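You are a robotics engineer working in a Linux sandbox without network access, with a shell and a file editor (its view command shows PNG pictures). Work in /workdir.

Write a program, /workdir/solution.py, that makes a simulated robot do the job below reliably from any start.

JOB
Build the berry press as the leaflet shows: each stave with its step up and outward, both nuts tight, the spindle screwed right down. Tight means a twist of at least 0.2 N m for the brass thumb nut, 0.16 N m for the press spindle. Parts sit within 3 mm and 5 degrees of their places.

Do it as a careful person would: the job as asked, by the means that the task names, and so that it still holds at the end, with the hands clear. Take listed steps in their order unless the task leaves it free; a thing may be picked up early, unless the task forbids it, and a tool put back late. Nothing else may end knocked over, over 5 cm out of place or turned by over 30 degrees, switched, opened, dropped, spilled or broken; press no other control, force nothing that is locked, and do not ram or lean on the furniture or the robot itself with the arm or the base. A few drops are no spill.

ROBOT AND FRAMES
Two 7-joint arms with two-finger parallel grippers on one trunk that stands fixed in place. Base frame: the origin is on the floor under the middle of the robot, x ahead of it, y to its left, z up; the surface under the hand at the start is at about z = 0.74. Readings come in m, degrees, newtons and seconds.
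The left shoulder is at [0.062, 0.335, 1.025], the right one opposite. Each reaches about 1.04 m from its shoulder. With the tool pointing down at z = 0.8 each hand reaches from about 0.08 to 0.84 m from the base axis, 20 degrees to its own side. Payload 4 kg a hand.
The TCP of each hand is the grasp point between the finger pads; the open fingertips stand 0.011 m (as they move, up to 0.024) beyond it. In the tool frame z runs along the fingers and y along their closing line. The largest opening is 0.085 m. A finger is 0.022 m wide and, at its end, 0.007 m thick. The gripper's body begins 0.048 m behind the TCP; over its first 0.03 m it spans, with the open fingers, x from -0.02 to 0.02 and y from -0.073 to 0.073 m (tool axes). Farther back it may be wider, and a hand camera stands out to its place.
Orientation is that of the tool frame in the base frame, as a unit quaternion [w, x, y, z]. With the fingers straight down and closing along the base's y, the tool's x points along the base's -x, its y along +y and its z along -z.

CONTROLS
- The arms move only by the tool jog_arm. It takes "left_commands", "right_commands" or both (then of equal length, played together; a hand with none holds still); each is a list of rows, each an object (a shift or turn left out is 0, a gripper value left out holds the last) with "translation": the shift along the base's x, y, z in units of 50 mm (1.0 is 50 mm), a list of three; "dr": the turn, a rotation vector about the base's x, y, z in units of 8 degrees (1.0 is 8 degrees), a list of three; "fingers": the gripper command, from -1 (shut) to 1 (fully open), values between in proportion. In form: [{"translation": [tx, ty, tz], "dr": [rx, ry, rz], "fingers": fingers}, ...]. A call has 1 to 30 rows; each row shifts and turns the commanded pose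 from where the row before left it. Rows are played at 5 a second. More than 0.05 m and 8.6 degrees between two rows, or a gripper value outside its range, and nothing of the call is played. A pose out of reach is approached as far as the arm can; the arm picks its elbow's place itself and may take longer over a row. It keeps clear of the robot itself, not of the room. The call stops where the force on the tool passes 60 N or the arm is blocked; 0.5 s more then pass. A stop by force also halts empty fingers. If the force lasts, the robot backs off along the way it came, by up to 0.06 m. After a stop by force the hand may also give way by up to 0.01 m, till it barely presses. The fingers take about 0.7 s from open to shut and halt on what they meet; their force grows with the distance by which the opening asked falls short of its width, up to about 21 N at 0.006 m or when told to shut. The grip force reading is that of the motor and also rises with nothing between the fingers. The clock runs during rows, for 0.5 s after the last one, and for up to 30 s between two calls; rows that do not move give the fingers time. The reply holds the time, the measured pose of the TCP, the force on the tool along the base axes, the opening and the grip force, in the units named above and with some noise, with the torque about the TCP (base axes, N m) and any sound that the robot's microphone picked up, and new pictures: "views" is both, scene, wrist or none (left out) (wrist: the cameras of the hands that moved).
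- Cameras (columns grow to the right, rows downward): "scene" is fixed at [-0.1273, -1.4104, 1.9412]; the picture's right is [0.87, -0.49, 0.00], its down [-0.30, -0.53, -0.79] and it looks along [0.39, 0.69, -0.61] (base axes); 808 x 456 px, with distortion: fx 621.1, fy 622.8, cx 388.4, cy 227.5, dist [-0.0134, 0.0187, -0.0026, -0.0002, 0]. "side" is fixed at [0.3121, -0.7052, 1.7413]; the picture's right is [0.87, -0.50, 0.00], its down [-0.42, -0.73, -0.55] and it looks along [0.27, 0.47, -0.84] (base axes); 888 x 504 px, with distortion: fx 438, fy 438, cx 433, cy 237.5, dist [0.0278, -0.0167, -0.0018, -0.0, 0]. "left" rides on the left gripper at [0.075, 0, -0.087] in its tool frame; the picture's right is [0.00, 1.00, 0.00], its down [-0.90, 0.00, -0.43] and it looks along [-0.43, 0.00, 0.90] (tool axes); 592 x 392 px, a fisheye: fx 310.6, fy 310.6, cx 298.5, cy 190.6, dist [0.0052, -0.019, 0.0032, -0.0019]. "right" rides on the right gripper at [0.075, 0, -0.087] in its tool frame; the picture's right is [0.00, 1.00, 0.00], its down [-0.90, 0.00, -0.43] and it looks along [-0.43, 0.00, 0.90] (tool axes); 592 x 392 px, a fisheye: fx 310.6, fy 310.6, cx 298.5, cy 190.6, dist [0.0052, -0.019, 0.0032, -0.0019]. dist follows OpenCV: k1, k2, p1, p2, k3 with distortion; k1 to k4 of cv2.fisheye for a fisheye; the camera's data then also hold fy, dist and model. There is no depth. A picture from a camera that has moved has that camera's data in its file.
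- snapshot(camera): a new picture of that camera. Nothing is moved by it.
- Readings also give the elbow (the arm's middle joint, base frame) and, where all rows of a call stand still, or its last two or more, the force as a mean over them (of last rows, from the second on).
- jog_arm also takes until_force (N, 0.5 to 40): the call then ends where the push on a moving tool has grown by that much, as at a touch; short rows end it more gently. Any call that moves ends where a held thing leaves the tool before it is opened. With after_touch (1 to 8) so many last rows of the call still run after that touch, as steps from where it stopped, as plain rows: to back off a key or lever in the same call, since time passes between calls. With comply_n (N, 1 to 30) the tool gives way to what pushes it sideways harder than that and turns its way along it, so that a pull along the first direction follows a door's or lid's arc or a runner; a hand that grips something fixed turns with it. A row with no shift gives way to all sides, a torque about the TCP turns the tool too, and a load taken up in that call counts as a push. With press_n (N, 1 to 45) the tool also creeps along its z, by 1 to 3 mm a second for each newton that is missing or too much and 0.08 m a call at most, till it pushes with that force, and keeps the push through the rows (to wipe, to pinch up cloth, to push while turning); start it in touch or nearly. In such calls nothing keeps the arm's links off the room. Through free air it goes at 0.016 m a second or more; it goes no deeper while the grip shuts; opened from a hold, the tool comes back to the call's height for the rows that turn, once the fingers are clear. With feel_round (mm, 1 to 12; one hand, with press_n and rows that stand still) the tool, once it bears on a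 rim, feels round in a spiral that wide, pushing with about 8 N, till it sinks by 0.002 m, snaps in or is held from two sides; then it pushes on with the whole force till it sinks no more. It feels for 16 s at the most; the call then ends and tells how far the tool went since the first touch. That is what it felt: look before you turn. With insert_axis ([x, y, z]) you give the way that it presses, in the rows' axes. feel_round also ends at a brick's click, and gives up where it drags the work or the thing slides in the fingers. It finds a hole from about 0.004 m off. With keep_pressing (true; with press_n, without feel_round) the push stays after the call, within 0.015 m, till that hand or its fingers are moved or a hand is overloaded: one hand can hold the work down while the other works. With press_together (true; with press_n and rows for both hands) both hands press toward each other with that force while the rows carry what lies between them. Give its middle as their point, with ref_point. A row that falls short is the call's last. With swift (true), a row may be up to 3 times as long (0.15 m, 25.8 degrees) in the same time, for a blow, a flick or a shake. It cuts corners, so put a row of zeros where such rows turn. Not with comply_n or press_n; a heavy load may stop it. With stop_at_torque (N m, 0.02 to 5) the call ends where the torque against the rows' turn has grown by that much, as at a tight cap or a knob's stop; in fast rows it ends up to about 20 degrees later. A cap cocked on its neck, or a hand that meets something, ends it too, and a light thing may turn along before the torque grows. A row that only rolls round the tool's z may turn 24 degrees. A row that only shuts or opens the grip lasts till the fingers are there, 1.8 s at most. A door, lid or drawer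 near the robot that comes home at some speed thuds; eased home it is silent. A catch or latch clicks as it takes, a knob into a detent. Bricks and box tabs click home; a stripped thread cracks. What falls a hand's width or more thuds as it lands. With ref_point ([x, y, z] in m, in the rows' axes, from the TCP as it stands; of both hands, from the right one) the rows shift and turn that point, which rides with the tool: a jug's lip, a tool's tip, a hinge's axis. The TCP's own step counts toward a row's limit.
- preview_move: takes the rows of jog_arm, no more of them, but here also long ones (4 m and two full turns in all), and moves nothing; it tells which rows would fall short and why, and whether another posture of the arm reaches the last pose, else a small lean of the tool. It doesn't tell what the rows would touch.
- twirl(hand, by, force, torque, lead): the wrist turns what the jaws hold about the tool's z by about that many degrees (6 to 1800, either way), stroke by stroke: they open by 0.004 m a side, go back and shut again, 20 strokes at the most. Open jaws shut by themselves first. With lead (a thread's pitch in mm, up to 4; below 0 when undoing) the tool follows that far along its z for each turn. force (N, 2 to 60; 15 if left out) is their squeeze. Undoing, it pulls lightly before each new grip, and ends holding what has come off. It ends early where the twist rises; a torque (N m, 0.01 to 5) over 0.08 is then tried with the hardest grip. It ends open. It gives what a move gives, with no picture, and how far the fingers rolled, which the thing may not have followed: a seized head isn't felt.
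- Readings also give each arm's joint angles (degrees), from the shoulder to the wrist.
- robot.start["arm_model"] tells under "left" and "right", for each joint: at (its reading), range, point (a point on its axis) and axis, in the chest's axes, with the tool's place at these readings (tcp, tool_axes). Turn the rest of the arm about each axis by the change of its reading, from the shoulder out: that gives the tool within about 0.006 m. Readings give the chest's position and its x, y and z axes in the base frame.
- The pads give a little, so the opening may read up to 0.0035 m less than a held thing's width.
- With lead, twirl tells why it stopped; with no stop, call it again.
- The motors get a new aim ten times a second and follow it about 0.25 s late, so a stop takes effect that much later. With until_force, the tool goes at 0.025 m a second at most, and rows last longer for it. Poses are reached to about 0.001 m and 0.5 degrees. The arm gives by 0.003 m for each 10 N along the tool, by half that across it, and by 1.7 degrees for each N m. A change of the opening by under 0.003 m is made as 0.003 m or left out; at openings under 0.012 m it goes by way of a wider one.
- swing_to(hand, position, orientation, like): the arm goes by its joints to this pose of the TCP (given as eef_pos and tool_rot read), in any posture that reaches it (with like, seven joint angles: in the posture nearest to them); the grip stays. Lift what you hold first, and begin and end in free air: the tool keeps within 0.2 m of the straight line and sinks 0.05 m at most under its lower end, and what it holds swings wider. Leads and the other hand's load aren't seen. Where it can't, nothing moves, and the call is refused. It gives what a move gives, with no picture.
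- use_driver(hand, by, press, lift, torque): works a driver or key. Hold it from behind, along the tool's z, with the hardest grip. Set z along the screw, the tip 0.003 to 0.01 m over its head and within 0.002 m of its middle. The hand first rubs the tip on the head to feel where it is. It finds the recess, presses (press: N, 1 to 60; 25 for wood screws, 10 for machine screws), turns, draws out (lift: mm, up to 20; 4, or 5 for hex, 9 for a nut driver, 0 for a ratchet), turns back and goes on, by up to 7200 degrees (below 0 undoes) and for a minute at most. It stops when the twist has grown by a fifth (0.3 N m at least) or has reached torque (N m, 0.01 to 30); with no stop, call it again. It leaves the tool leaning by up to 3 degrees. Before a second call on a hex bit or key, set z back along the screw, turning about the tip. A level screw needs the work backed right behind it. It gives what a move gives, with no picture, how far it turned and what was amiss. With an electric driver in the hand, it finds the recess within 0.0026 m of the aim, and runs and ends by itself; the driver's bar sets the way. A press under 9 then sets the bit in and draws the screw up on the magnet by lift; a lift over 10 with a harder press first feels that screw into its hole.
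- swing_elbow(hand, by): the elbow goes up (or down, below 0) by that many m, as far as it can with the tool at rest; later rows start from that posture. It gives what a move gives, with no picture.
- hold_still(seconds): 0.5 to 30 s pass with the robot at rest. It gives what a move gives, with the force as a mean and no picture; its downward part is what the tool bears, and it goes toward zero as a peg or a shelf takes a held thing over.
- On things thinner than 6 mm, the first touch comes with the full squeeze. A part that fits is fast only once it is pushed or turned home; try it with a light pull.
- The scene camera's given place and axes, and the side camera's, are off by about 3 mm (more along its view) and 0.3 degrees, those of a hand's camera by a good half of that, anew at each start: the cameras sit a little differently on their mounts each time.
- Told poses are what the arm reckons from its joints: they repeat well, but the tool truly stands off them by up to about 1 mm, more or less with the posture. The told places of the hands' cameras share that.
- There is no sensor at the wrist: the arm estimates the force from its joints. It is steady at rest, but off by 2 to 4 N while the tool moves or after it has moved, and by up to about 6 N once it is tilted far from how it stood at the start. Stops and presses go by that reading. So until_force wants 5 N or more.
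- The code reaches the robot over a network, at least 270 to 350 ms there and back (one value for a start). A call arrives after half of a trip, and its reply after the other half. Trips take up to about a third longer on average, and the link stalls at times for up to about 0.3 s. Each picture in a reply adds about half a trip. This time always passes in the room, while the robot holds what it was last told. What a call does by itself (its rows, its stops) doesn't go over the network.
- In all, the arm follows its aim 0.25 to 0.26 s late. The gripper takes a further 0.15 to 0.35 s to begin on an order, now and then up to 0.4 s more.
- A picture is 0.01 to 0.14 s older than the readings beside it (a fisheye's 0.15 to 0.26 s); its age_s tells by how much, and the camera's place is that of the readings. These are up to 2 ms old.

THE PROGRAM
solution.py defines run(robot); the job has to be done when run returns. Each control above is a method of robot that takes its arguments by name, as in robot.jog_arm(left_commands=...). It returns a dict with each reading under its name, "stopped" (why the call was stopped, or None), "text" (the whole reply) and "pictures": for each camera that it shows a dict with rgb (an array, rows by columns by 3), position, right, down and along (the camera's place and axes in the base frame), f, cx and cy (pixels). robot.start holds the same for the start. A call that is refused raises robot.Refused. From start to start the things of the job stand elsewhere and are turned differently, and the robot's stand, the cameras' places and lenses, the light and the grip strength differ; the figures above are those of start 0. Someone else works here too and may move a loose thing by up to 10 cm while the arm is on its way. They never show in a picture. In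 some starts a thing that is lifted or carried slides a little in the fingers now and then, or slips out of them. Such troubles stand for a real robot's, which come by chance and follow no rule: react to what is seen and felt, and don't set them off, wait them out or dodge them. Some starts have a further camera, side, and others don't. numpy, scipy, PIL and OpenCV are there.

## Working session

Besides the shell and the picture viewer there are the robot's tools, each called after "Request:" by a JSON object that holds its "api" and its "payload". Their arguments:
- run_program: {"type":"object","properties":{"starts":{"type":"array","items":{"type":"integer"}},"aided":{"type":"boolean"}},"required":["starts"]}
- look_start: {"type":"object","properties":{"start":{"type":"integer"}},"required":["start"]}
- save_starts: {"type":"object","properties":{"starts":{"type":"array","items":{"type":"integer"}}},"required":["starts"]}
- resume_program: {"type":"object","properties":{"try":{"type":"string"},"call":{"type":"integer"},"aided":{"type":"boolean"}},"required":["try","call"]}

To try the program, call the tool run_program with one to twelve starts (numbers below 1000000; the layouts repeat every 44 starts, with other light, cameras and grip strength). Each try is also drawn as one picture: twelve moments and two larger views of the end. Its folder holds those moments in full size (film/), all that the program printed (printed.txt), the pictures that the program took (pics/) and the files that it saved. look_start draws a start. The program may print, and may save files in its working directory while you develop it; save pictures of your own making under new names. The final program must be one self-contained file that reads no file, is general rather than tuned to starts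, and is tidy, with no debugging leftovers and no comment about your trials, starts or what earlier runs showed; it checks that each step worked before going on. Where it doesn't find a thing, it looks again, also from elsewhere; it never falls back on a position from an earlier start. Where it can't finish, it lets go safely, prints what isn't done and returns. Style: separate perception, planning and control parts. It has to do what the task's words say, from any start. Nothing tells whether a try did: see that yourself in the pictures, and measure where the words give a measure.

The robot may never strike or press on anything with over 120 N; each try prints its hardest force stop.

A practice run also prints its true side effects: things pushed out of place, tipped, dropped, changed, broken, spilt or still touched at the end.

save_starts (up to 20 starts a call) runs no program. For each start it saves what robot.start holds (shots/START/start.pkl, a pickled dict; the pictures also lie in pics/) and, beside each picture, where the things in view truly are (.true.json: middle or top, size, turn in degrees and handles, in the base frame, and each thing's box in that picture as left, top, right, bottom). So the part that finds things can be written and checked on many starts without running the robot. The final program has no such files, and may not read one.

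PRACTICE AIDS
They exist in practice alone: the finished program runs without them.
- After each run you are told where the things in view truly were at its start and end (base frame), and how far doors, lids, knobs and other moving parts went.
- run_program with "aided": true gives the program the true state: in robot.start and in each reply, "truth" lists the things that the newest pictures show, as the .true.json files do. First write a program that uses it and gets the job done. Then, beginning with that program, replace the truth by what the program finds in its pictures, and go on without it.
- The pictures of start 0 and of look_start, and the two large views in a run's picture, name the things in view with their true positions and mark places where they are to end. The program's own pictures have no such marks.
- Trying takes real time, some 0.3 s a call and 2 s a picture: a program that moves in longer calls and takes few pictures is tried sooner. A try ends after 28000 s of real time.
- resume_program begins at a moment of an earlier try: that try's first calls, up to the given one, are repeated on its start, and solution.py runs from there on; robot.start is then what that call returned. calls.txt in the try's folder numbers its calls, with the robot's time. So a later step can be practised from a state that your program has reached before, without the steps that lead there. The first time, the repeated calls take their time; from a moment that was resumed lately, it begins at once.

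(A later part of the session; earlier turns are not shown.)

```bash
cd /workdir; cat src/e_planning.py
```

```text
# =====================================================================================
# Planning
# =====================================================================================

SHOULDER = {"left": np.array([0.06, 0.33, 1.025]), "right": np.array([0.06, -0.33, 1.025])}
UPPER_ARM, FOREARM, WRIST_TO_TCP = 0.4208, 0.3143, 0.3095
POINTING_DOWN = np.diag([1.0, -1.0, -1.0, 1.0])


def tool_pose(position, yaw, lean=(0, 0, 0)):
    """The tool pointing down with its camera toward `yaw`, then leant by a level rotation vector."""
    return frame(position) @ turned(lean) @ frame(yaw=yaw) @ POINTING_DOWN


def leaning(toward, angle):
    """The lean that makes the fingers point toward this bearing."""
    return angle * heading(toward - 90)


def lean_and_yaw(pose):
    axis = np.cross(-UP, pose[:3, 2])
    lean = unit(axis) * math.degrees(math.atan2(np.linalg.norm(axis), -pose[2, 2]))
    return lean, yaw_of(turned(-lean) @ pose)


def wrist_of(pose):
    return pose[:3, 3] - WRIST_TO_TCP * pose[:3, 2]


def azimuth(side, position):
    return bearing(position - SHOULDER[side])


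def unwound_yaw(side, pose):
    """The tool's yaw, counted so that turning between two such values never meets the wrist's end."""
    middle = azimuth(side, wrist_of(pose))
    return middle + wrap(lean_and_yaw(pose)[1] - middle)


def line_between(side, start, end, pace):
    """Poses along a straight move, each within one row's limits of the one before."""
    lean_a, lean_b = lean_and_yaw(start)[0], lean_and_yaw(end)[0]
    yaw_a, yaw_b = unwound_yaw(side, start), unwound_yaw(side, end)
    if abs(wrap(yaw_b - yaw_a)) < 15:
        yaw_b = yaw_a + wrap(yaw_b - yaw_a)
    turn = abs(yaw_b - yaw_a) + np.linalg.norm(lean_b - lean_a)
    way = end[:3, 3] - start[:3, 3]
    count = max(1, math.ceil(np.linalg.norm(way) / pace - 1e-6), math.ceil(turn / 8.0))
    return [tool_pose(start[:3, 3] + t * way, yaw_a + t * (yaw_b - yaw_a), lean_a + t * (lean_b - lean_a))
            for t in np.arange(1, count + 1) / count]


def easy_joints(side, pose):
    """Joint angles for this pose with the elbow straight up, near enough to choose a posture by."""
    span = wrist_of(pose) - SHOULDER[side]
    length = min(np.linalg.norm(span), UPPER_ARM + FOREARM - 1e-6)
    rise = math.degrees(math.atan2(span[2], math.hypot(span[0], span[1])))
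    at_shoulder = math.acos(np.clip((UPPER_ARM ** 2 + length ** 2 - FOREARM ** 2) / (2 * UPPER_ARM * length), -1, 1))
    at_elbow = math.acos(np.clip((UPPER_ARM ** 2 + FOREARM ** 2 - length ** 2) / (2 * UPPER_ARM * FOREARM), -1, 1))
    shoulder, elbow = 90 - rise - math.degrees(at_shoulder), 180 - math.degrees(at_elbow)
    rest = inverse(frame(yaw=bearing(span)) @ turned((0, shoulder + elbow, 0))) @ pose @ frame(yaw=180)
    bend = math.degrees(math.acos(np.clip(rest[2, 2], -1, 1)))
    roll = bearing(rest[:3, 2])
    if abs(roll) > 110:
        roll, bend = wrap(roll + 180), -bend
    twist = yaw_of(inverse(frame(yaw=roll) @ turned((0, bend, 0))) @ rest)
    sign = 1 if side == "left" else -1
    return [-sign * bearing(span), shoulder, 0.0, elbow, sign * roll, bend, sign * twist]


def strain(side, pose):
    """0 for an easy pose, growing toward the arm's limits; 1 or more where it is out of reach."""
    joints = easy_joints(side, pose)
    length = np.linalg.norm(wrist_of(pose) - SHOULDER[side])
    return max(0.0, (length - 0.66) / 0.062, (joints[3] - 130) / 14, (abs(joints[5]) - 98) / 15,
               (20 - joints[5]) / 15, (abs(joints[6]) - 120) / 45, (joints[0] - 48) / 18, (-joints[0] - 70) / 50)


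def effort(side, pose):
    """How little the arm likes this pose; infinite out of reach or with the tool nearly level."""
    load = strain(side, pose) if pose[2, 2] < -0.3 else 1
    if load >= 1:
        return math.inf
    turn = wrap(lean_and_yaw(pose)[1] - azimuth(side, wrist_of(pose)))
    return load ** 2 + 0.3 * (turn / 180) ** 2 + 0.3 * ((180 - tilt_of(pose)) / 45) ** 2


def clearance(body, pose, points):
    """The least distance of a body, given in the frame of the tool at `pose`, from the points and the table."""
    local = apply(inverse(pose), points)
    local = local[(np.abs(local[:, :2]).max(axis=1) < 0.16) & (local[:, 2] < 0.16)]
    room = body.at(pose @ body.pose).surface(0.03)[:, 2].min() - TABLE_Z
    return min(room, body.distance(local).min()) if len(local) else room


def within_reach(side, pose):
    inward = -0.01 * heading(azimuth(side, wrist_of(pose)))
    for _ in range(30):
        if np.linalg.norm(wrist_of(pose) - SHOULDER[side]) < 0.718:
            break
        pose = shifted(pose, inward)
    return pose


def eased(side, pose):
    """A pose at this height that the arm reaches; if need be, the fingers swing outward for it."""
    lean, yaw = lean_and_yaw(pose)
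    outward = leaning(azimuth(side, place_of(pose)), 15)
    poses = [within_reach(side, tool_pose(place_of(pose), yaw, lean + share * (outward - lean)))
             for share in (0, 0.3, 0.6, 1)]
    return next((pose for pose in poses if strain(side, pose) < 1), poses[0])


CRUISE, SKIM = POST_HEIGHT + 0.015, 0.055


def at_height(body, pose, height):
    """The pose, raised or lowered till the body's lowest point is this high over the table."""
    return raised(pose, TABLE_Z + height - body.at(pose @ body.pose).surface(0.03)[:, 2].min())


def route(side, start, end, body, points, cruise=CRUISE, margin=0.02):
    """Corners of a way from start to end that keeps the body off the points: up, across and down.
    A long way passes over all loose things, since they may have been moved."""
    def passable(a, b, room):
        return all(strain(side, pose) < 1.1 and clearance(body, pose, points) >= room
                   for pose in line_between(side, a, b, 0.015))

    def corner(pose, height):
        return eased(side, raised(pose, max(0.0, height - pose[2, 3])))

    lowest = min(start[2, 3], end[2, 3])
    cruising = max(lowest, *(at_height(body, pose, cruise)[2, 3] * (gap(start, end) > 0.15) for pose in (start, end)))
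    if cruising == lowest and clearance(body, start, points) >= margin and passable(start, end, margin):
        return [end]
    near_start, near_end = (min(0.004, clearance(body, pose, points) - 0.001) for pose in (start, end))
    for room, first in ((margin, cruising), (0.4 * margin, lowest)):
        for height in np.arange(first, 1.16, 0.02):
            a, b = corner(start, height), corner(end, height)
            if (clearance(body, a, points) >= room and clearance(body, b, points) >= room and passable(a, b, room)
                    and passable(start, a, near_start) and passable(b, end, near_end)):
                return [a, b, end]
    raise NoWay("there is no free way for the hand")


def low_route(side, stops, body, points):
    """A way along these stops that keeps low wherever the table is bare."""
    stations = [at_height(body, pose, SKIM)
                for a, b in zip(stops, stops[1:]) for pose in (a, *line_between(side, a, b, 0.02))]
    corners = [stops[0]]
    runs = itertools.groupby(stations, lambda pose: strain(side, pose) < 1 and clearance(body, pose, points) > 0.03)
    for free, run in runs:
        run = list(run)
        if free and gap(run[0], run[-1]) > 0.07:
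            corners += route(side, corners[-1], run[0], body, points, 0) + run[2:-1:2] + run[-1:]
    return corners[1:] + route(side, corners[-1], stops[-1], body, points, 0)


def load_route(side, start, end, body, points):
    """A way for a load. It keeps low, so that a fall does little harm, and goes round what would take it far up."""
    detours = sorted((shifted(end, offset) for offset in ring(0.18, 0, 12)), key=lambda pose: gap(start, pose))
    ways = []
    for stops in ([start, end], *([start, detour, end] for detour in detours)):
        with contextlib.suppress(NoWay):
            way = low_route(side, stops, body, points)
            ways.append((max(pose[2, 3] for pose in way) + 0.002 * len(ways), way))
            if ways[-1][0] < max(start[2, 3], end[2, 3]) + 0.11:
                break
    if not ways:
        raise NoWay("there is no free way for the load")
    return min(ways, key=lambda pair: pair[0])[1]


LOOKOUTS = ((0.36, 0.5, 30), (0.68, 0.44, 25), (0.68, 0.12, 25), (0.52, 0.28, 25), (0.36, 0.15, 30))


def lookouts(side, attempt):
    """Poses from which a hand sees its half of the table; they differ from attempt to attempt."""
    sign = 1 if side == "left" else -1
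    back, aside, yaw = ((0, 0, 0), (0.04, 0.08, 25), (0.02, -0.07, -25))[attempt % 3]
    return [tool_pose((x - back * (x > 0.4), sign * (y + aside), 1.07), sign * yaw, leaning(0, lean))
            for x, y, lean in LOOKOUTS]


def viewpoint(point, yaw, lean, distance):
    """The tool pose whose camera has the point in sight at this distance, clear of the fingers."""
    return tool_pose(point, yaw, lean) @ frame((0.225 * distance - 0.075, 0, 0.087 - 0.974 * distance))


def choose_viewpoint(side, point, turn, distance, body, points):
    """A viewpoint with the camera turned by `turn` from the far side of the point."""
    toward = azimuth(side, point)
    poses = [(viewpoint(point, toward + turn, leaning(toward, lean), distance + more), more)
             for lean in (0, 12, 24, 36) for more in (0, 0.03, 0.06, 0.1)]
    for cost, pose in sorted(((effort(side, pose) + 4 * more, pose) for pose, more in poses), key=lambda pair: pair[0]):
        if math.isfinite(cost) and clearance(body, pose, points) > 0.021:
            return pose
    raise NoWay(f"the {side} hand has no room to look")


def choose_side_view(side, point, across, body, points, things):
    """A viewpoint with a low, free sight of the point, as square as may be to the bearing `across`; or None."""
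    options = []
    choices = itertools.product(range(-75, 76, 25), (35, 45, 55), (0, -60, 60, -90, 90), (0.2, 0.25))
    for aside, lean, turn, distance in choices:
        toward = azimuth(side, point) + aside
        pose = viewpoint(point, toward + turn, leaning(toward, lean), distance)
        sight = unit(point - place_of(pose @ CAMERA))
        options.append((effort(side, pose) + 2 * sight[2] ** 2 + (sight @ heading(across)) ** 2 + 2 * distance, pose))
    for cost, pose in sorted(options, key=lambda option: option[0]):
        eye = place_of(pose @ CAMERA)
        if (math.isfinite(cost) and clearance(body, pose, points) > 0.04
                and all(thing.entries(eye, (point - eye)[None]).min() > 0.97 for thing in things)):
            return pose
    return None


class Grip:
    """A tool pose in a part's frame. The tool's axis runs through `centre`, leant about the closing
    line, and the fingertips end `beyond` it, or up to `give` less where something is in their way.
    The fingers come `play` wider than the part is there."""

    def __init__(self, centre, beyond, yaw, lean, width, play, give=0.001):
        self.pose = backed(tool_pose(centre, yaw, leaning(yaw, lean)), fingertip(width) - beyond)
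        self.width, self.opening, self.loose, self.give = width, width + play, width + min(play, 0.009), give

    def purchase(self, surface):
        """How far the fingertips reach past the first of these points of the part that both pads bear on."""
        x, y, z = apply(inverse(self.pose), surface).T
        pads = [(np.abs(x) < 0.0105) & (np.abs(y - side * self.width / 2) < 0.0005) for side in (-1, 1)]
        return min((fingertip(self.width) - z[on_pad]).max(initial=0) for on_pad in pads)

    def drawn_back(self, by):
        grip = copy.copy(self)
        grip.pose, grip.give = backed(self.pose, by), self.give - by
        return grip

    def off_table(self, pose):
        """This grip of a part at `pose`, drawn back till the fingertips clear the table."""
        tool, side = pose @ self.pose, self.opening / 2 + 0.0075
        tips = apply(tool, [(x, y, fingertip(self.width)) for x in (-0.011, 0.011) for y in (-side, side)])
        return self.drawn_back(max(0.0, TABLE_Z + TIP_HEIGHT - tips[:, 2].min()) / max(-tool[2, 2], 0.01))


TIP_HEIGHT = 0.0025
ALL_ROUND = range(0, 360, 30)
LEANS = range(-180, 180, 15)
HOOP_MIDDLE = HOOP_RADIUS - HOOP_WALL / 2


def pan_grips():
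    """Grips across the pan's plate. A finger is wider than a slot, so it leans and only its corner dips in."""
    depth, grips = 0.0075, []
    for yaw, lean in itertools.product(range(18, 360, 36), (30, -30, 40, -40)):
        angle = math.radians(lean)
        ahead = math.copysign(0.011, lean) * math.cos(angle) - depth / math.tan(2 * angle)
        tips = ahead * heading(yaw) + (PAN_PLATE - depth + 0.011 * abs(math.sin(angle))) * UP
        grips.append(Grip(tips, 0, yaw, lean, 0.075, 0.006))
    return grips


def sliding_grips(kind):
    """Grips with which the pan, the hoop or the stamp can be slid about in its place.
    The hoop is taken together with the top of a stave."""
    if kind == "hoop":
        return [Grip(0.0445 * heading(a) + 0.008 * UP, 0, a + turn, 0, 0.012, 0.012)
                for a in range(0, 360, 36) for turn in (-90, 90)]
    if kind == "pan":
        return [Grip((0.09, 0, 0.012), 0.007, yaw, lean, 0.011, 0.014) for yaw in (0, 180) for lean in (0, 15, -15)]
    return fitting_grips(kind)


def fitting_grips(kind):
    """Grips with which a part can be put into its place."""
    if kind == "pan":
        return pan_grips()
    if kind == "stave":
        return [Grip((TAB_MIDDLE, 0, STAVE_STEP + 0.003), 0, yaw, 0, 0.007, 0.012) for yaw in (-90, 90)]
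    if kind == "hoop":
        return [Grip(HOOP_MIDDLE * heading(a) + 0.009 * UP, 0, a + turn, 0, HOOP_WALL, 0.012)
                for a in ALL_ROUND for turn in (-90, 90)]
    if kind == "stamp":
        return [Grip((0, 0, STAMP_HEIGHT - 0.008), 0.01, yaw, 0, 0.028, 0.014) for yaw in ALL_ROUND]
    if kind == "post":
        return [Grip((0, 0, POST_HEIGHT - 0.025), 0.01, yaw, lean, 0.03, 0.016)
                for yaw in ALL_ROUND for lean in (0, 20)]
    if kind == "beam":
        return [Grip(TIP_HEIGHT * UP, 0, yaw, 0, 0.034, 0.016, 0.004) for yaw in (0, 180)]
    if kind == "nut":
        return [Grip(TIP_HEIGHT * UP, 0, yaw, 0, 0.026, 0.014, 0.002) for yaw in ALL_ROUND]
    return [Grip((0, 0, 0.036), 0.006, yaw, sign * lean, 0.012, 0.012, 0.0125)
            for yaw, sign in ((0, 1), (180, -1)) for lean in (45, 52, 60, 70)]


def holds(kind):
    """Where the fingers can hold a part: each a frame with y along their closing line,
    how far they reach beyond its origin, and the width."""
    if kind == "stave":
        return [(frame(z * UP, yaw), 0.006, width) for z in (0.065, 0.045, 0.02)
                for yaw, width in ((0, 0.02), (180, 0.02), (90, 0.012), (-90, 0.012))]
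    if kind == "hoop":
        return [(frame(HOOP_MIDDLE * heading(a) + 0.011 * UP, a + turn), 0.0085, HOOP_WALL)
                for a in ALL_ROUND for turn in (-90, 90)]
    if kind == "stamp":
        return [(frame(z * UP, yaw), 0.01, 0.028) for z in (0.065, 0.04) for yaw in ALL_ROUND]
    if kind == "post":
        return [(frame(z * UP, yaw), 0.01, 0.03) for z in (0.09, 0.062, 0.03) for yaw in ALL_ROUND]
    if kind == "beam":
        return [(frame((x, 0, BEAM_HEIGHT / 2), yaw) @ turned((roll, 0, 0)), 0.0085, width)
                for x in (0, -0.025, 0.025) for yaw in (0, 180) for roll, width in ((0, 0.034), (90, BEAM_HEIGHT))]
    if kind == "nut":
        return [(frame(0.01 * UP, yaw), 0.0075, 0.026) for yaw in ALL_ROUND]
    return [(frame(z * UP, yaw), 0.006, width) for yaw in (0, 180)
            for z, width in ((0.046, 0.012), (0.035, 0.012), (0.022, 0.012), (0.01, 0.012), (BAR_Z, BAR_LENGTH))]


@functools.lru_cache(maxsize=None)
def moving_grips(kind):
    """Grips with which a part can be set down elsewhere. Leaning ones reach farther, and they can turn it over."""
    if kind == "pan":
        return pan_grips()
    part, grips = Thing(kind, np.eye(4)), []
    coarse, fine = part.surface(0.005), part.surface(0.0015)
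    asides = (0, -0.005, 0.005, -0.009, 0.009) if kind == "nut" else (0,)
    for (hold, beyond, width), lean, aside, play in itertools.product(holds(kind), LEANS, asides, (0.014, 0.007)):
        grip = Grip((0, 0, 0), beyond, 0, lean, width, play)
        grip.pose = hold @ grip.pose @ frame((aside, 0, 0))
        grip.give = min(0.0125, grip.purchase(fine) - 0.004)
        if grip.give >= 0 and gripper(grip.pose, grip.opening).distance(coarse).min() > 0.002:
            grips.append(grip)
    return grips


def has_room(pose, opening, points, room=0.003):
    """Whether the hand can stand at this pose and come to it along its axis."""
    hand = gripper(np.eye(4), opening)
    return all(clearance(hand, backed(pose, by), points) >= (room if by else 0.5 * room) for by in (0, 0.02, 0.05))


def choose_goal(side, grip, goals, rise, points, extras=0.0, turn=0.0):
    """The index of the easiest goal for a part in this grip, and its cost. The part comes down
    by `rise` and is then turned by `turn` about its axis."""
    costs = np.array([max(effort(side, pose @ grip.pose) for pose in (raised(goal, rise), goal, goal @ frame(yaw=turn)))
                      for goal in goals])
    costs += extras
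    for index in np.argsort(costs):
        pose = goals[index] @ grip.pose
        way_down = (raised(pose, by) for by in (0, 0.04, 0.09))
        if math.isfinite(costs[index]) and all(has_room(station, grip.loose, points) for station in way_down):
            return index, costs[index]
    return None, math.inf


def choose_grip(thing, grips, points, follow_up, tried):
    """The hand and grip that take the thing most easily. `follow_up(side, grip)` is the cost of what comes after.
    A grip costs more for each like one that has been `tried`, given as a side and a tool pose,
    and with each try room for the fingers counts for more."""
    options = []
    for side, full in itertools.product(SHOULDER, grips):
        grip = full.off_table(thing.pose)
        if grip.give >= 0:
            pose = thing.pose @ grip.pose
            like = sum(hand == side and gap(pose, other) < 0.012 and np.linalg.norm(rotation_between(pose, other)) < 12
                       for hand, other in tried)
            options.append((max(effort(side, pose), effort(side, raised(pose, 0.03))) + 20 * (full.give - grip.give)
                            + 20 * max(0.0, 0.012 - grip.opening + grip.width) + 0.5 * like
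                            + 0.7 * (strain(side, within_reach(side, raised(pose, 0.2))) > 1.05), side, grip))
    best, weighed = (math.inf, None, None), 0
    for cost, side, deepest in sorted(options, key=lambda option: option[0]):
        if cost >= best[0] or weighed >= 24:
            break
        for back in np.arange(0, deepest.give + 1e-6, 0.003):
            grip = deepest.drawn_back(back)
            pose = thing.pose @ grip.pose
            if has_room(pose, grip.opening, points):
                cramped = max(0.0, 0.012 - gripper(pose, grip.opening).distance(points).min()) / 0.03
                total = cost + 20 * back + cramped * (1 + len(tried)) + follow_up(side, grip)
                weighed += math.isfinite(total)
                if total < best[0]:
                    best = (total, side, grip)
                break
    return best[1:]


def handy_rests(kind):
    """How a part is best set down: the usual way, else halfway there, else upside down. Each as a list of poses."""
    return [REST_POSES[kind][:1], *(turns_of(rest, kind) for rest in REST_POSES[kind][1:] if tilt_of(rest) > 60)]


def free_spots(side, thing, rests, points, table, count=4):
    """Handy poses on the bare table for a thing in one of these rests, and what each costs.
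    A part on its side lies across the arm's way, so that the hand can lean toward either end of it."""
    places = CELLS[::7, ::7].reshape(-1, 2)
    reach = np.linalg.norm(places - SHOULDER[side][:2], axis=1)
    places, reach = (values[(reach > 0.3) & (reach < 0.62)] for values in (places, reach))
    tree, yaws, costs = cKDTree(points[:, :2]), np.array(ALL_ROUND), []
    roomy = 0.07 if rests[0] is REST_POSES[thing.kind][0] else 0.15
    for yaw in yaws:
        shadow = thing.at(frame(yaw=yaw) @ rests[0]).surface(0.02)[:, :2]
        footprint = places[:, None] + np.unique(shadow.round(3), axis=0)
        room = tree.query(footprint, distance_upper_bound=roomy)[0].min(axis=1)
        edge = inset(table, footprint).min(axis=1)
        cost = (10 * np.maximum(0, roomy - room) + 3 * np.maximum(0, reach - 0.52) + 4 * np.maximum(0, 0.09 - edge)
                + 0.7 * np.linalg.norm(places - thing.pose[:2, 3], axis=1))
        away = np.degrees(np.arctan2(*(places - SHOULDER[side][:2]).T[::-1]))
        askew = np.abs(np.abs(wrap(yaw - away)) - 90) * (45 < tilt_of(rests[0]) < 135)
        costs.append(np.where((room > 0.02) & (edge > 0.025) & (askew < 35), cost, np.inf))
    costs, spots, extras = np.array(costs), [], []
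    for _ in range(count):
        index = costs.min(axis=0).argmin()
        for (yaw, cost), rest in itertools.product(zip(yaws, costs[:, index]), rests):
            if math.isfinite(cost):
                spots.append(frame((*places[index], TABLE_Z), yaw) @ rest)
                extras.append(cost)
        costs[:, np.linalg.norm(places - places[index], axis=1) < 0.07] = np.inf
    return spots, np.array(extras)


def plan_move(thing, points, kept_clear, table, tried):
    """Hand, grip and goal for setting a part down in a handier place, upright if that can be done; or None."""
    for rests in handy_rests(thing.kind):
        spots = {side: free_spots(side, thing, rests, np.vstack([points, kept_clear]), table) for side in SHOULDER}

        def placing(side, grip):
            return choose_goal(side, grip, spots[side][0], 0.04, points, spots[side][1])

        grips = [max((grip.off_table(raised(rest, TABLE_Z)) for rest in rests), key=lambda grip: grip.give)
                 for grip in moving_grips(thing.kind)]
        side, grip = choose_grip(thing, grips, points, lambda s, g: placing(s, g)[1], tried)
        if side is not None:
            return side, grip, spots[side][0][placing(side, grip)[0]]
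    return None


def plan_drag(thing, points, table):
    """A hand, a pose with its shut fingers on top of a part, and a shift that gives the part more room
    and brings it within easy reach."""
    surface, tree = thing.surface(0.005), cKDTree(points)
    over = surface[:, 2] - 0.2 * np.linalg.norm((surface - middle_of(thing))[:, :2], axis=1)
    tops = []
    for point in surface[np.argsort(-over)]:
        if len(tops) < 5 and all(np.linalg.norm((point - top)[:2]) > 0.015 for top in tops):
            tops.append(point)
    options = []
    for shift in np.vstack([ring(length, 0, 12) for length in (0.035, 0.07, 0.11)]):
        start, *way, end = (tree.query(surface + share * shift)[0].min() for share in np.linspace(0, 1, 10))
        if inset(table, surface + shift).min() > 0.04:
            reach = min(np.linalg.norm((middle_of(thing) + shift - shoulder)[:2]) for shoulder in SHOULDER.values())
            worth = (30 * min(end, 0.04) - 200 * max(0.0, min(start, 0.02) - min(way)) - 20 * max(0.0, reach - 0.68)
                     - 2 * np.linalg.norm(shift))
            options += [(0.1 * rank - worth, top, shift) for rank, top in enumerate(tops)]
    for _, top, shift in sorted(options, key=lambda option: option[0]):
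        hands = [(side, backed(tool_pose(top, yaw, leaning(azimuth(side, top), lean)), fingertip(0) + 0.003))
                 for side, yaw, lean in itertools.product(SHOULDER, ALL_ROUND, (0, 20, 35))]
        for side, pose in sorted(hands, key=lambda hand: effort(*hand)):
            if (math.isfinite(effort(side, pose) + effort(side, shifted(pose, shift)))
                    and all(has_room(shifted(pose, share * shift), 0, points) for share in (0, 0.5, 1))):
                return side, pose, shift
    raise Trouble(f"no hand can get at the {thing.kind}")


def plan_put_away(side, load, grip, points, table):
    """A goal on the table for a part that is in the hand."""
    thing = load.at(frame(SHOULDER[side] + (0.42, 0, 0)))
    for rests in handy_rests(load.kind):
        spots, costs = free_spots(side, thing, rests, points, table)
        index = choose_goal(side, grip, spots, 0.04, points, costs)[0]
        if index is not None:
            return spots[index]
    raise Trouble(f"there is no room to put the {load.kind} down")


CARRY_HEIGHT = 0.045


def in_the_way(scene, site):
    """The things that the base would meet on its way to a site, or that would stand too close to it there."""
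    base = scene["base"]
    board = Thing("base", base.pose, [Box((-0.08, 0.08), (-0.125, 0.125), (-0.1, 0.3))])
    names = []
    for name, thing in scene.things.items():
        if name == "base" or name in scene.fitted or gap(thing.pose, site) > 0.6:
            continue
        points = thing.surface(0.02)
        tall = points[:, 2].max() > TABLE_Z + CARRY_HEIGHT - 0.012
        start = board.distance(points).min()
        passing = min(board.at(blend(base.pose, site, share)).distance(points).min()
                      for share in (0.1, 0.2, 0.35, 0.5, 0.7, 0.85))
        end = board.at(site).distance(points).min()
        if end < (0.035 if tall else 0.025) or (tall and passing < min(0.015, start - 0.002)):
            names.append(name)
    return names


def choose_site(scene):
    """Where the base is to stand so that both hands can work on it, and what has to make way for that."""
    base, options = scene["base"], []
    corners = [(x, y, 0) for x in (-0.08, 0.08) for y in (-0.125, 0.125)]
    sites = [frame((x, y, TABLE_Z), yaw_of(base.pose) + turn) for x in np.arange(0.42, 0.58, 0.01)
             for y in np.arange(-0.1, 0.101, 0.02) for turn in (0, -15, 15, -30, 30, -50, 50, -70, 70)]
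    for site in [base.pose, *sites]:
        stretch = max(gap(site @ rod, frame(shoulder)) for rod in RODS for shoulder in SHOULDER.values())
        if stretch < 0.665 and inset(scene.table, apply(site, corners)).min() > 0.008:
            turn = abs(wrap(yaw_of(site) - yaw_of(base.pose)))
            options.append(((max(0.0, stretch - 0.595) / 0.035) ** 2 + 2 * gap(site, base.pose) + (turn / 60) ** 2
                            + 0.3 * (site is not base.pose), site))
    best = (math.inf, None, None)
    for cost, site in sorted(options, key=lambda option: option[0]):
        if cost >= best[0]:
            break
        names = [] if site is base.pose else in_the_way(scene, site)
        total = cost + sum({"pan": 1.0, "block": math.inf, "rack": math.inf, "leaflet": math.inf}.get(name, 0.3)
                           for name in names)
        if total < best[0]:
            best = (total, site, names)
    if best[1] is None:
        raise Trouble("there is no place for the base within reach")
    return best[1:]


def plan_carry(base, site, points):
    """For each hand, a grip on one of the base's rods that serves all the way to the site."""
    stations = [base.pose, raised(base.pose, CARRY_HEIGHT), raised(blend(base.pose, site, 0.5), CARRY_HEIGHT),
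                raised(site, CARRY_HEIGHT)]

    def choices(side, rod):
        grips = [Grip(apply(rod, (0, 0, ROD_TOP - 0.02)), 0.025, yaw, lean, 0.008, 0.024)
                 for yaw in ALL_ROUND for lean in (0, 15, -15, 30, -30)]
        costs = [max(effort(side, pose @ grip.pose) for pose in stations) for grip in grips]
        return [(costs[k], grips[k]) for k in np.argsort(costs)[:16] if math.isfinite(costs[k])
                and all(has_room(pose @ grips[k].pose, grips[k].opening, points, 0.012) for pose in (base.pose, site))]

    def crossing(left, right):
        return max(0.0, *((pose @ (right - left))[1, 3] for pose in stations))

    pairs = [(a[0] + b[0] + 4 * crossing(*rods), a[1], b[1]) for rods in (RODS, RODS[::-1])
             for a, b in itertools.product(choices("left", rods[0]), choices("right", rods[1]))]
    for _, left, right in sorted(pairs, key=lambda pair: pair[0]):
        if all(gripper(backed(left.pose, by), left.opening).distance(
                gripper(backed(right.pose, by), right.opening).surface(0.015)).min() > 0.05 for by in (0, 0.06)):
            return {"left": left, "right": right}
    raise Trouble("the hands cannot carry the base")
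```

```bash
cd /workdir; cat src/g_skills.py
```

```text
PARK = {"left": tool_pose((0.24, 0.5, 1.08), 45), "right": tool_pose((0.24, -0.5, 1.08), -45)}
HOVER = 0.05
SEARCH = np.vstack([[(0, 0, 0)] * 2, ring(1, 0, 4), ring(1.5, 0, 4, 45), ring(2.2, 0, 8)])


class Worker:
    """The two hands' skills: getting about, looking, taking, seating and letting go."""

    def __init__(self, robot):
        self.link = Link(robot)
        self.hands = {side: Hand(self.link, side) for side in SHOULDER}
        self.scene = Scene()
        self.surveys, self.tried_grips = 0, []

    # ---- Getting about

    def partner(self, hand):
        return self.hands["left" if hand.side == "right" else "right"]

    def surroundings(self, hand):
        other = self.partner(hand)
        return np.vstack([self.scene.obstacles(), other.body.at(other.pose).surface(0.012)])

    def travel(self, hand, target):
        """Takes a hand along a free way. A twisted arm is first set right where it parks."""
        if hand.twisted and not hand.load and target is not PARK[hand.side]:
            self.park(hand)
        plan = load_route if hand.load else route
        hand.move(*plan(hand.side, hand.aim, target, hand.body, self.surroundings(hand)))

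    def adjust(self, hand, opening):
        """Opens or shuts the empty fingers, higher up if they would meet something here."""
        swept = joined(*(gripper(np.eye(4), width) for width in np.linspace(hand.opening, opening, 5)))
        points = self.surroundings(hand)
        rise = next((z for z in steps(0, 0.2, 0.02) if clearance(swept, raised(hand.aim, z), points) > 0.004), 0)
        if rise:
            self.travel(hand, eased(hand.side, raised(hand.aim, rise)))
        hand.set_opening(opening)

    def park(self, hand):
        if gap(hand.aim, PARK[hand.side]) > 0.02:
            self.travel(hand, PARK[hand.side])
        strayed = wrap(np.subtract(hand.reading("joint angles"), easy_joints(hand.side, hand.aim)))
        if hand.twisted or np.abs(strayed).max() > 50:
            hand.swing(PARK[hand.side])

    def use(self, side):
        """This hand, with the other one out of its way."""
        hand = self.hands[side]
        self.park(self.partner(hand))
        return hand

    def swing_clear(self, hand):
        """Parks a hand without a planned way: straight up, then by its joints."""
        hand.aim = hand.pose
        rise = max(0.0, PARK[hand.side][2, 3] - hand.aim[2, 3])
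        hand.go(within_reach(hand.side, raised(hand.aim, rise)), pace=STEADY)
        hand.swing(PARK[hand.side])

    def withdraw(self, hand):
        """Lifts a hand out of wherever it was stopped, and puts away what it still holds."""
        points = self.scene.obstacles()
        hand.aim = hand.pose
        rise = next((z for z in steps(0, 0.24, 0.02) if clearance(hand.body, raised(hand.aim, z), points) > 0.025), 0.1)
        stuck = hand.touch(rise * UP, 14, SLOW)
        hand.aim = hand.pose
        if hand.empty:
            hand.load = None
        if hand.load and stuck:
            self.let_go(hand, draw=HOVER)
        elif hand.load:
            self.put_away(hand)
        try:
            self.park(hand)
        except Trouble:
            self.swing_clear(hand)

    def clear_hands(self):
        """Leaves both hands empty and parked."""
        for hand in sorted(self.hands.values(), key=lambda hand: hand.load is not None):
            self.withdraw(hand)

    # ---- Looking

    def survey(self):
        """Looks over the whole table with both hands, each time from other places."""
        views = []
        for side in SHOULDER:
            hand = self.use(side)
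            hand.set_opening(MAX_OPENING)
            for pose in lookouts(side, self.surveys):
                if clearance(hand.body, pose, self.scene.obstacles()) > 0.021:
                    self.travel(hand, pose)
                    views.append(hand.look())
        self.surveys += 1
        self.scene.update(Survey(views))
        for name in LOOSE:
            if self.surveys > 1 and name not in self.scene.things and kind_of(name) in COLOURS:
                self.track_down(name, views)

    def track_down(self, name, views):
        """Searches for a part that has fallen, with close views of where it seems to be or else of the press."""
        looked = []
        while True:
            others = self.scene.others(name)
            found = Hunt(views, kind_of(name), others, self.scene.table).find() if views else self.scene[name]
            self.scene.things.pop(name, None)
            if found is not None:
                self.scene.things[name] = found
            point = apply(self.scene["base"].pose, (0, 0, 0.05)) if found is None else middle_of(found)
            if len(looked) == 3 or any(np.linalg.norm(point - other) < 0.05 for other in looked):
                return
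            looked.append(point)
            views = views + self.look_about(point)

    def look_about(self, point):
        """Close views of a point from both sides and from beyond."""
        hand = self.use(min(SHOULDER, key=lambda side: gap(frame(SHOULDER[side]), frame(point))))
        views = []
        for offset in ((0, 0.11, 0), (0.08, 0, 0), (0, -0.11, 0)):
            with contextlib.suppress(NoWay):
                views += self.look_round(hand, apply(frame(point, azimuth(hand.side, point)), offset), 0.22, (0,))
        return views

    def look_round(self, hand, point, distance=0.25, turns=(-45, 45)):
        """Views of a point with the empty hand turned these ways."""
        self.adjust(hand, MAX_OPENING)
        views = []
        for turn in turns:
            self.travel(hand, choose_viewpoint(hand.side, point, turn, distance, hand.body, self.surroundings(hand)))
            views.append(hand.look())
        return views

    def calibrate(self, hand):
        """Finds how the hand's camera sits on its mount, from the holes of the empty pan."""
        pan = self.scene["pan"]
        views = self.look_round(hand, apply(pan.pose, (0, 0, PAN_PLATE)), turns=(-85, 0, 85))
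        hand.mount, pan.pose = calibrate_mount(views, pan, self.scene.others("pan"))

    def measure(self, name, views):
        """Corrects a thing's pose in the scene from close views."""
        held = [hand.carried for hand in self.hands.values() if hand.load]
        fit = locate(self.scene[name], views, self.scene.others(name) + held)
        if not fit.good(0.4):
            raise Trouble(f"the {name} is not seen where it was")
        self.scene.put(name, fit.pose)

    def measure_load(self, hand, views):
        """Corrects how the load sits in the fingers; the first view is the hand's own."""
        if hand.empty:
            raise Trouble(f"the {hand.load_name} has slipped out of the fingers")
        tool = views[0].tool
        fit = locate_held(hand.load.at(tool @ hand.load.pose), views, self.scene.others())
        if fit.count >= 12 and fit.support < 0.25:
            raise Trouble(f"the {hand.load_name} is not seen in the fingers")
        if fit.good(0.4):
            hand.load.pose = inverse(tool) @ fit.pose
        if gap(hand.load.pose, inverse(hand.grip.pose)) > 0.02:
            raise Trouble(f"the {hand.load_name} has slid far in the fingers")

    # ---- Taking and letting go

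    def reach_for(self, hand, name, grip, look=True):
        """Brings the open fingers round a thing, as a rule after a close look at it."""
        thing = self.scene[name]
        self.adjust(hand, grip.opening)
        self.travel(hand, within_reach(hand.side, backed(thing.pose @ grip.pose, HOVER)))
        if look:
            self.measure(name, [hand.look()])
        pose = thing.pose @ grip.pose
        near = backed(pose, 0.022)
        hand.move(near)
        hand.settle(near)
        if hand.touch(0.022 * pose[:3, 2], 10, SLOW) and (place_of(pose) - place_of(hand.pose)) @ pose[:3, 2] > 0.003:
            hand.move(backed(hand.aim, HOVER), pace=STEADY)
            raise Trouble(f"the fingers met something on the way to the {name}")

    def close_on(self, hand, name, grip):
        hand.set_opening(0)
        if not hand.spans(grip.width):
            hand.set_opening(grip.opening)
            hand.move(backed(hand.aim, HOVER), pace=STEADY)
            raise Trouble(f"the fingers did not get hold of the {name}")
        thing, self.scene.handled = self.scene.things.pop(name), name
        miss = inverse(hand.pose) @ thing.pose @ grip.pose
        held = frame((miss[0, 3], 0, miss[2, 3])) @ inverse(grip.pose)
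        hand.load, hand.load_name, hand.grip = thing.at(held), name, grip

    def take(self, hand, name, grip):
        """Grips a thing, lifts it, sees how it sits in the fingers, and puts it back if it sits badly.
        If this is not the first try, a mishap even before the grip calls for a close search."""
        thing, in_rack = self.scene[name], name in self.scene.riders("rack")
        if self.tried_grips:
            self.scene.handled = name
        self.tried_grips.append((hand.side, thing.pose @ grip.pose))
        self.reach_for(hand, name, grip)
        self.close_on(hand, name, grip)
        hand.move(raised(hand.aim, 0.03), pace=0.01)
        try:
            if not in_rack:
                self.measure_load(hand, [hand.look()])
        except Trouble:
            if not hand.empty:
                hand.touch(-0.03 * UP, pace=SLOW)
                self.let_go(hand, thing.pose, HOVER)
            raise

    def let_go(self, hand, pose=None, draw=0.035):
        """Opens and draws back. The scene gets the load at `pose`, else where the hand had it."""
        thing = hand.carried if pose is None else hand.load.at(pose)
        self.scene.things[hand.load_name], hand.load = thing, None
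        hand.set_opening(hand.grip.loose)
        if draw:
            hand.move(backed(hand.aim, draw), pace=0.01)

    def set_down(self, hand, spot):
        """Puts the load on the table at this pose."""
        self.travel(hand, raised(hand.pose_for(spot), 0.035))
        self.measure_load(hand, [hand.look()])
        hand.move(raised(hand.pose_for(spot), 0.015), pace=STEADY)
        hand.touch(-0.025 * UP, pace=SLOW)
        self.let_go(hand, spot, HOVER)

    def set_aside(self, name, kept_clear=np.zeros((0, 3))):
        """Moves a part to a handy, free place on the table, and stands it up if it lies."""
        for _ in range(3):
            plan = plan_move(self.scene[name], self.scene.obstacles(name), kept_clear, self.scene.table,
                             self.tried_grips)
            if plan:
                break
            self.drag_clear(name)
        else:
            raise Trouble(f"no hand can move the {name}")
        side, grip, spot = plan
        hand, usual = self.use(side), tilt_of(REST_POSES[kind_of(name)][0])
        upset = any(abs(tilt_of(pose) - usual) > 5 for pose in (self.scene[name].pose, spot))
        self.take(hand, name, grip)
        self.set_down(hand, spot)
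        if upset:
            self.track_down(name, [])
        else:
            self.scene.handled = None

    def drag_clear(self, name):
        """Draws a part that cannot be gripped where it lies toward more room, with the shut fingers pressed on it."""
        side, pose, shift = plan_drag(self.scene[name], self.scene.obstacles(name), self.scene.table)
        hand = self.use(side)
        self.adjust(hand, 0)
        self.travel(hand, backed(pose, 0.03))
        if hand.touch(0.045 * pose[:3, 2], 6, SLOW):
            hand.go(shifted(hand.aim, shift), pace=0.004, press_n=6)
            self.scene.put(name, shifted(self.scene[name].pose, shift))
        hand.move(backed(hand.aim, HOVER), pace=0.01)
        self.scene.handled = name
        self.track_down(name, [])

    def slide(self, hand, name, grip, goal):
        """Grips a part and slides it the little way to its goal."""
        self.reach_for(hand, name, grip, look=False)
        hand.set_opening(0)
        if hand.spans(grip.width):
            target = raised(goal @ grip.pose, hand.pose[2, 3] - (goal @ grip.pose)[2, 3])
            hand.go(goal @ inverse(self.scene[name].pose) @ hand.aim, pace=CREEP)
            hand.settle(target, place_of(inverse(grip.pose)), span=SLOT_RADIUS * (name == "pan"))
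            self.scene.put(name, goal)
        hand.set_opening(grip.opening)
        hand.move(backed(hand.aim, HOVER), pace=0.01)

    def put_away(self, hand):
        """Sets the load down on a free place by feel, however it may sit in the fingers by now."""
        spot = plan_put_away(hand.side, hand.load, hand.grip, self.scene.obstacles(), self.scene.table)
        self.travel(hand, within_reach(hand.side, raised(hand.pose_for(spot), 0.12)))
        with contextlib.suppress(Trouble):
            self.measure_load(hand, [hand.look()])
        hand.go(raised(hand.pose_for(spot), 0.06), pace=SLOW, until_force=8)
        hand.touch(-0.07 * UP, pace=SLOW)
        self.let_go(hand, spot, HOVER)

    def seat(self, hand, line_up, entry, enough, step=0.001):
        """Lowers the load into a close fit, trying round about where it catches.

        `line_up()` looks and gives the load's goal. It can first catch at the height `entry`
        over that goal, and is taken to be in once it is less than `enough` over it.
        """
        for attempt, offset in enumerate(SEARCH):
            if attempt in (0, 1, 6, 10):
                goal = line_up()
            hover = raised(hand.pose_for(shifted(goal, offset * step)), entry + 0.003)
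            hand.move(raised(hover, 0.003), hover, pace=0.01)
            hand.settle(hover, place_of(hand.load.pose))
            hand.touch(-(entry + 0.003 - enough + 0.004) * UP)
            if hand.carried.pose[2, 3] - goal[2, 3] < enough:
                return goal
            hand.move(raised(hand.aim, hover[2, 3] + 0.003 - hand.aim[2, 3]), pace=SLOW)
        raise Trouble(f"the {hand.load_name} does not go into its place")

    def bottom_out(self, hand, goal, slack=0.003):
        """Lowers the seated load till it rests, which has to be within `slack` of its goal."""
        for push in range(8):
            before = hand.carried.pose[2, 3] - goal[2, 3]
            hand.touch(-(before + 0.006) * UP, min(8 + 2.5 * push, 14), CREEP if push else SLOW)
            over = hand.carried.pose[2, 3] - goal[2, 3]
            if over < 0.003 or (push >= 2 and before - over < 0.001):
                break
        if over > slack:
            self.measure_load(hand, [hand.look()])
        if hand.carried.pose[2, 3] - goal[2, 3] > slack:
            raise Trouble(f"the {hand.load_name} does not go all the way down")

    def rub_on(self, hand, point):
        """Presses lightly on a point with the shut fingers and moves them in small circles."""
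        self.adjust(hand, 0)
        above = backed(tool_pose(point, azimuth(hand.side, point)), fingertip(0) + 0.025)
        self.travel(hand, above)
        if hand.touch(-0.03 * UP, 10, SLOW):
            circles = (*ring(0.002, 0, 8), *ring(0.003, 0, 8), (0, 0, 0))
            hand.follow([shifted(hand.aim, offset) for offset in circles], press_n=7)
        hand.move(above, pace=STEADY)

    # ---- Both hands together

    def carry(self, grips, poses, **options):
        """Both hands take the base through these poses. Gives the reason if they stopped early."""
        for first in range(0, len(poses), MAX_ROWS):
            plans = {side: rows_along(self.hands[side].aim, [pose @ grip for pose in poses[first:first + MAX_ROWS]])
                     for side, grip in grips.items()}
            commands = {f"{side}_commands": plans[side][0] for side in plans}
            stopped = self.link.call("jog_arm", **commands, **options)["stopped"]
            for side, hand in self.hands.items():
                hand.aim = hand.pose if stopped else plans[side][1]
            if stopped:
                return stopped
        return None

    def set_both(self, opening):
        self.link.call("jog_arm", **{f"{side}_commands": [finger_row(opening)] for side in SHOULDER})

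    def carry_base(self, site):
        """Lifts the base by its two rods and sets it down at the site."""
        base = self.scene["base"]
        grips = plan_carry(base, site, self.scene.obstacles("base"))
        self.use("left")
        for side, grip in grips.items():
            self.reach_for(self.hands[side], "base", grip, look=side == "left")
        start = base.pose
        holds = {side: inverse(start) @ hand.aim for side, hand in self.hands.items()}
        count = max(2, math.ceil(gap(start, site) / 0.008), math.ceil(abs(wrap(yaw_of(site) - yaw_of(start))) / 3))
        way = ([raised(start, z) for z in steps(0, CARRY_HEIGHT, 0.006)]
               + [raised(blend(start, site, share), CARRY_HEIGHT) for share in np.linspace(0, 1, count + 1)]
               + [raised(site, z) for z in steps(0.012, CARRY_HEIGHT, 0.006)[::-1]])
        self.set_both(0)
        stopped = "did not get hold of its rods"
        if all(hand.spans(0.008) for hand in self.hands.values()):
            stopped = self.carry(holds, way)
            now = self.hands["left"].aim @ inverse(holds["left"])
            self.carry(holds, [raised(now, -z) for z in steps(0, now[2, 3] - TABLE_Z + 0.003, 0.002)], until_force=10)
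        now = self.hands["left"].pose @ inverse(holds["left"])
        self.scene.put("base", frame((*now[:2, 3], TABLE_Z), yaw_of(now)))
        self.set_both(grips["left"].opening)
        for hand in self.hands.values():
            hand.move(backed(hand.aim, 0.06), pace=STEADY)
        self.clear_hands()
        if stopped:
            raise Trouble(f"the hands with the base {stopped}")
```

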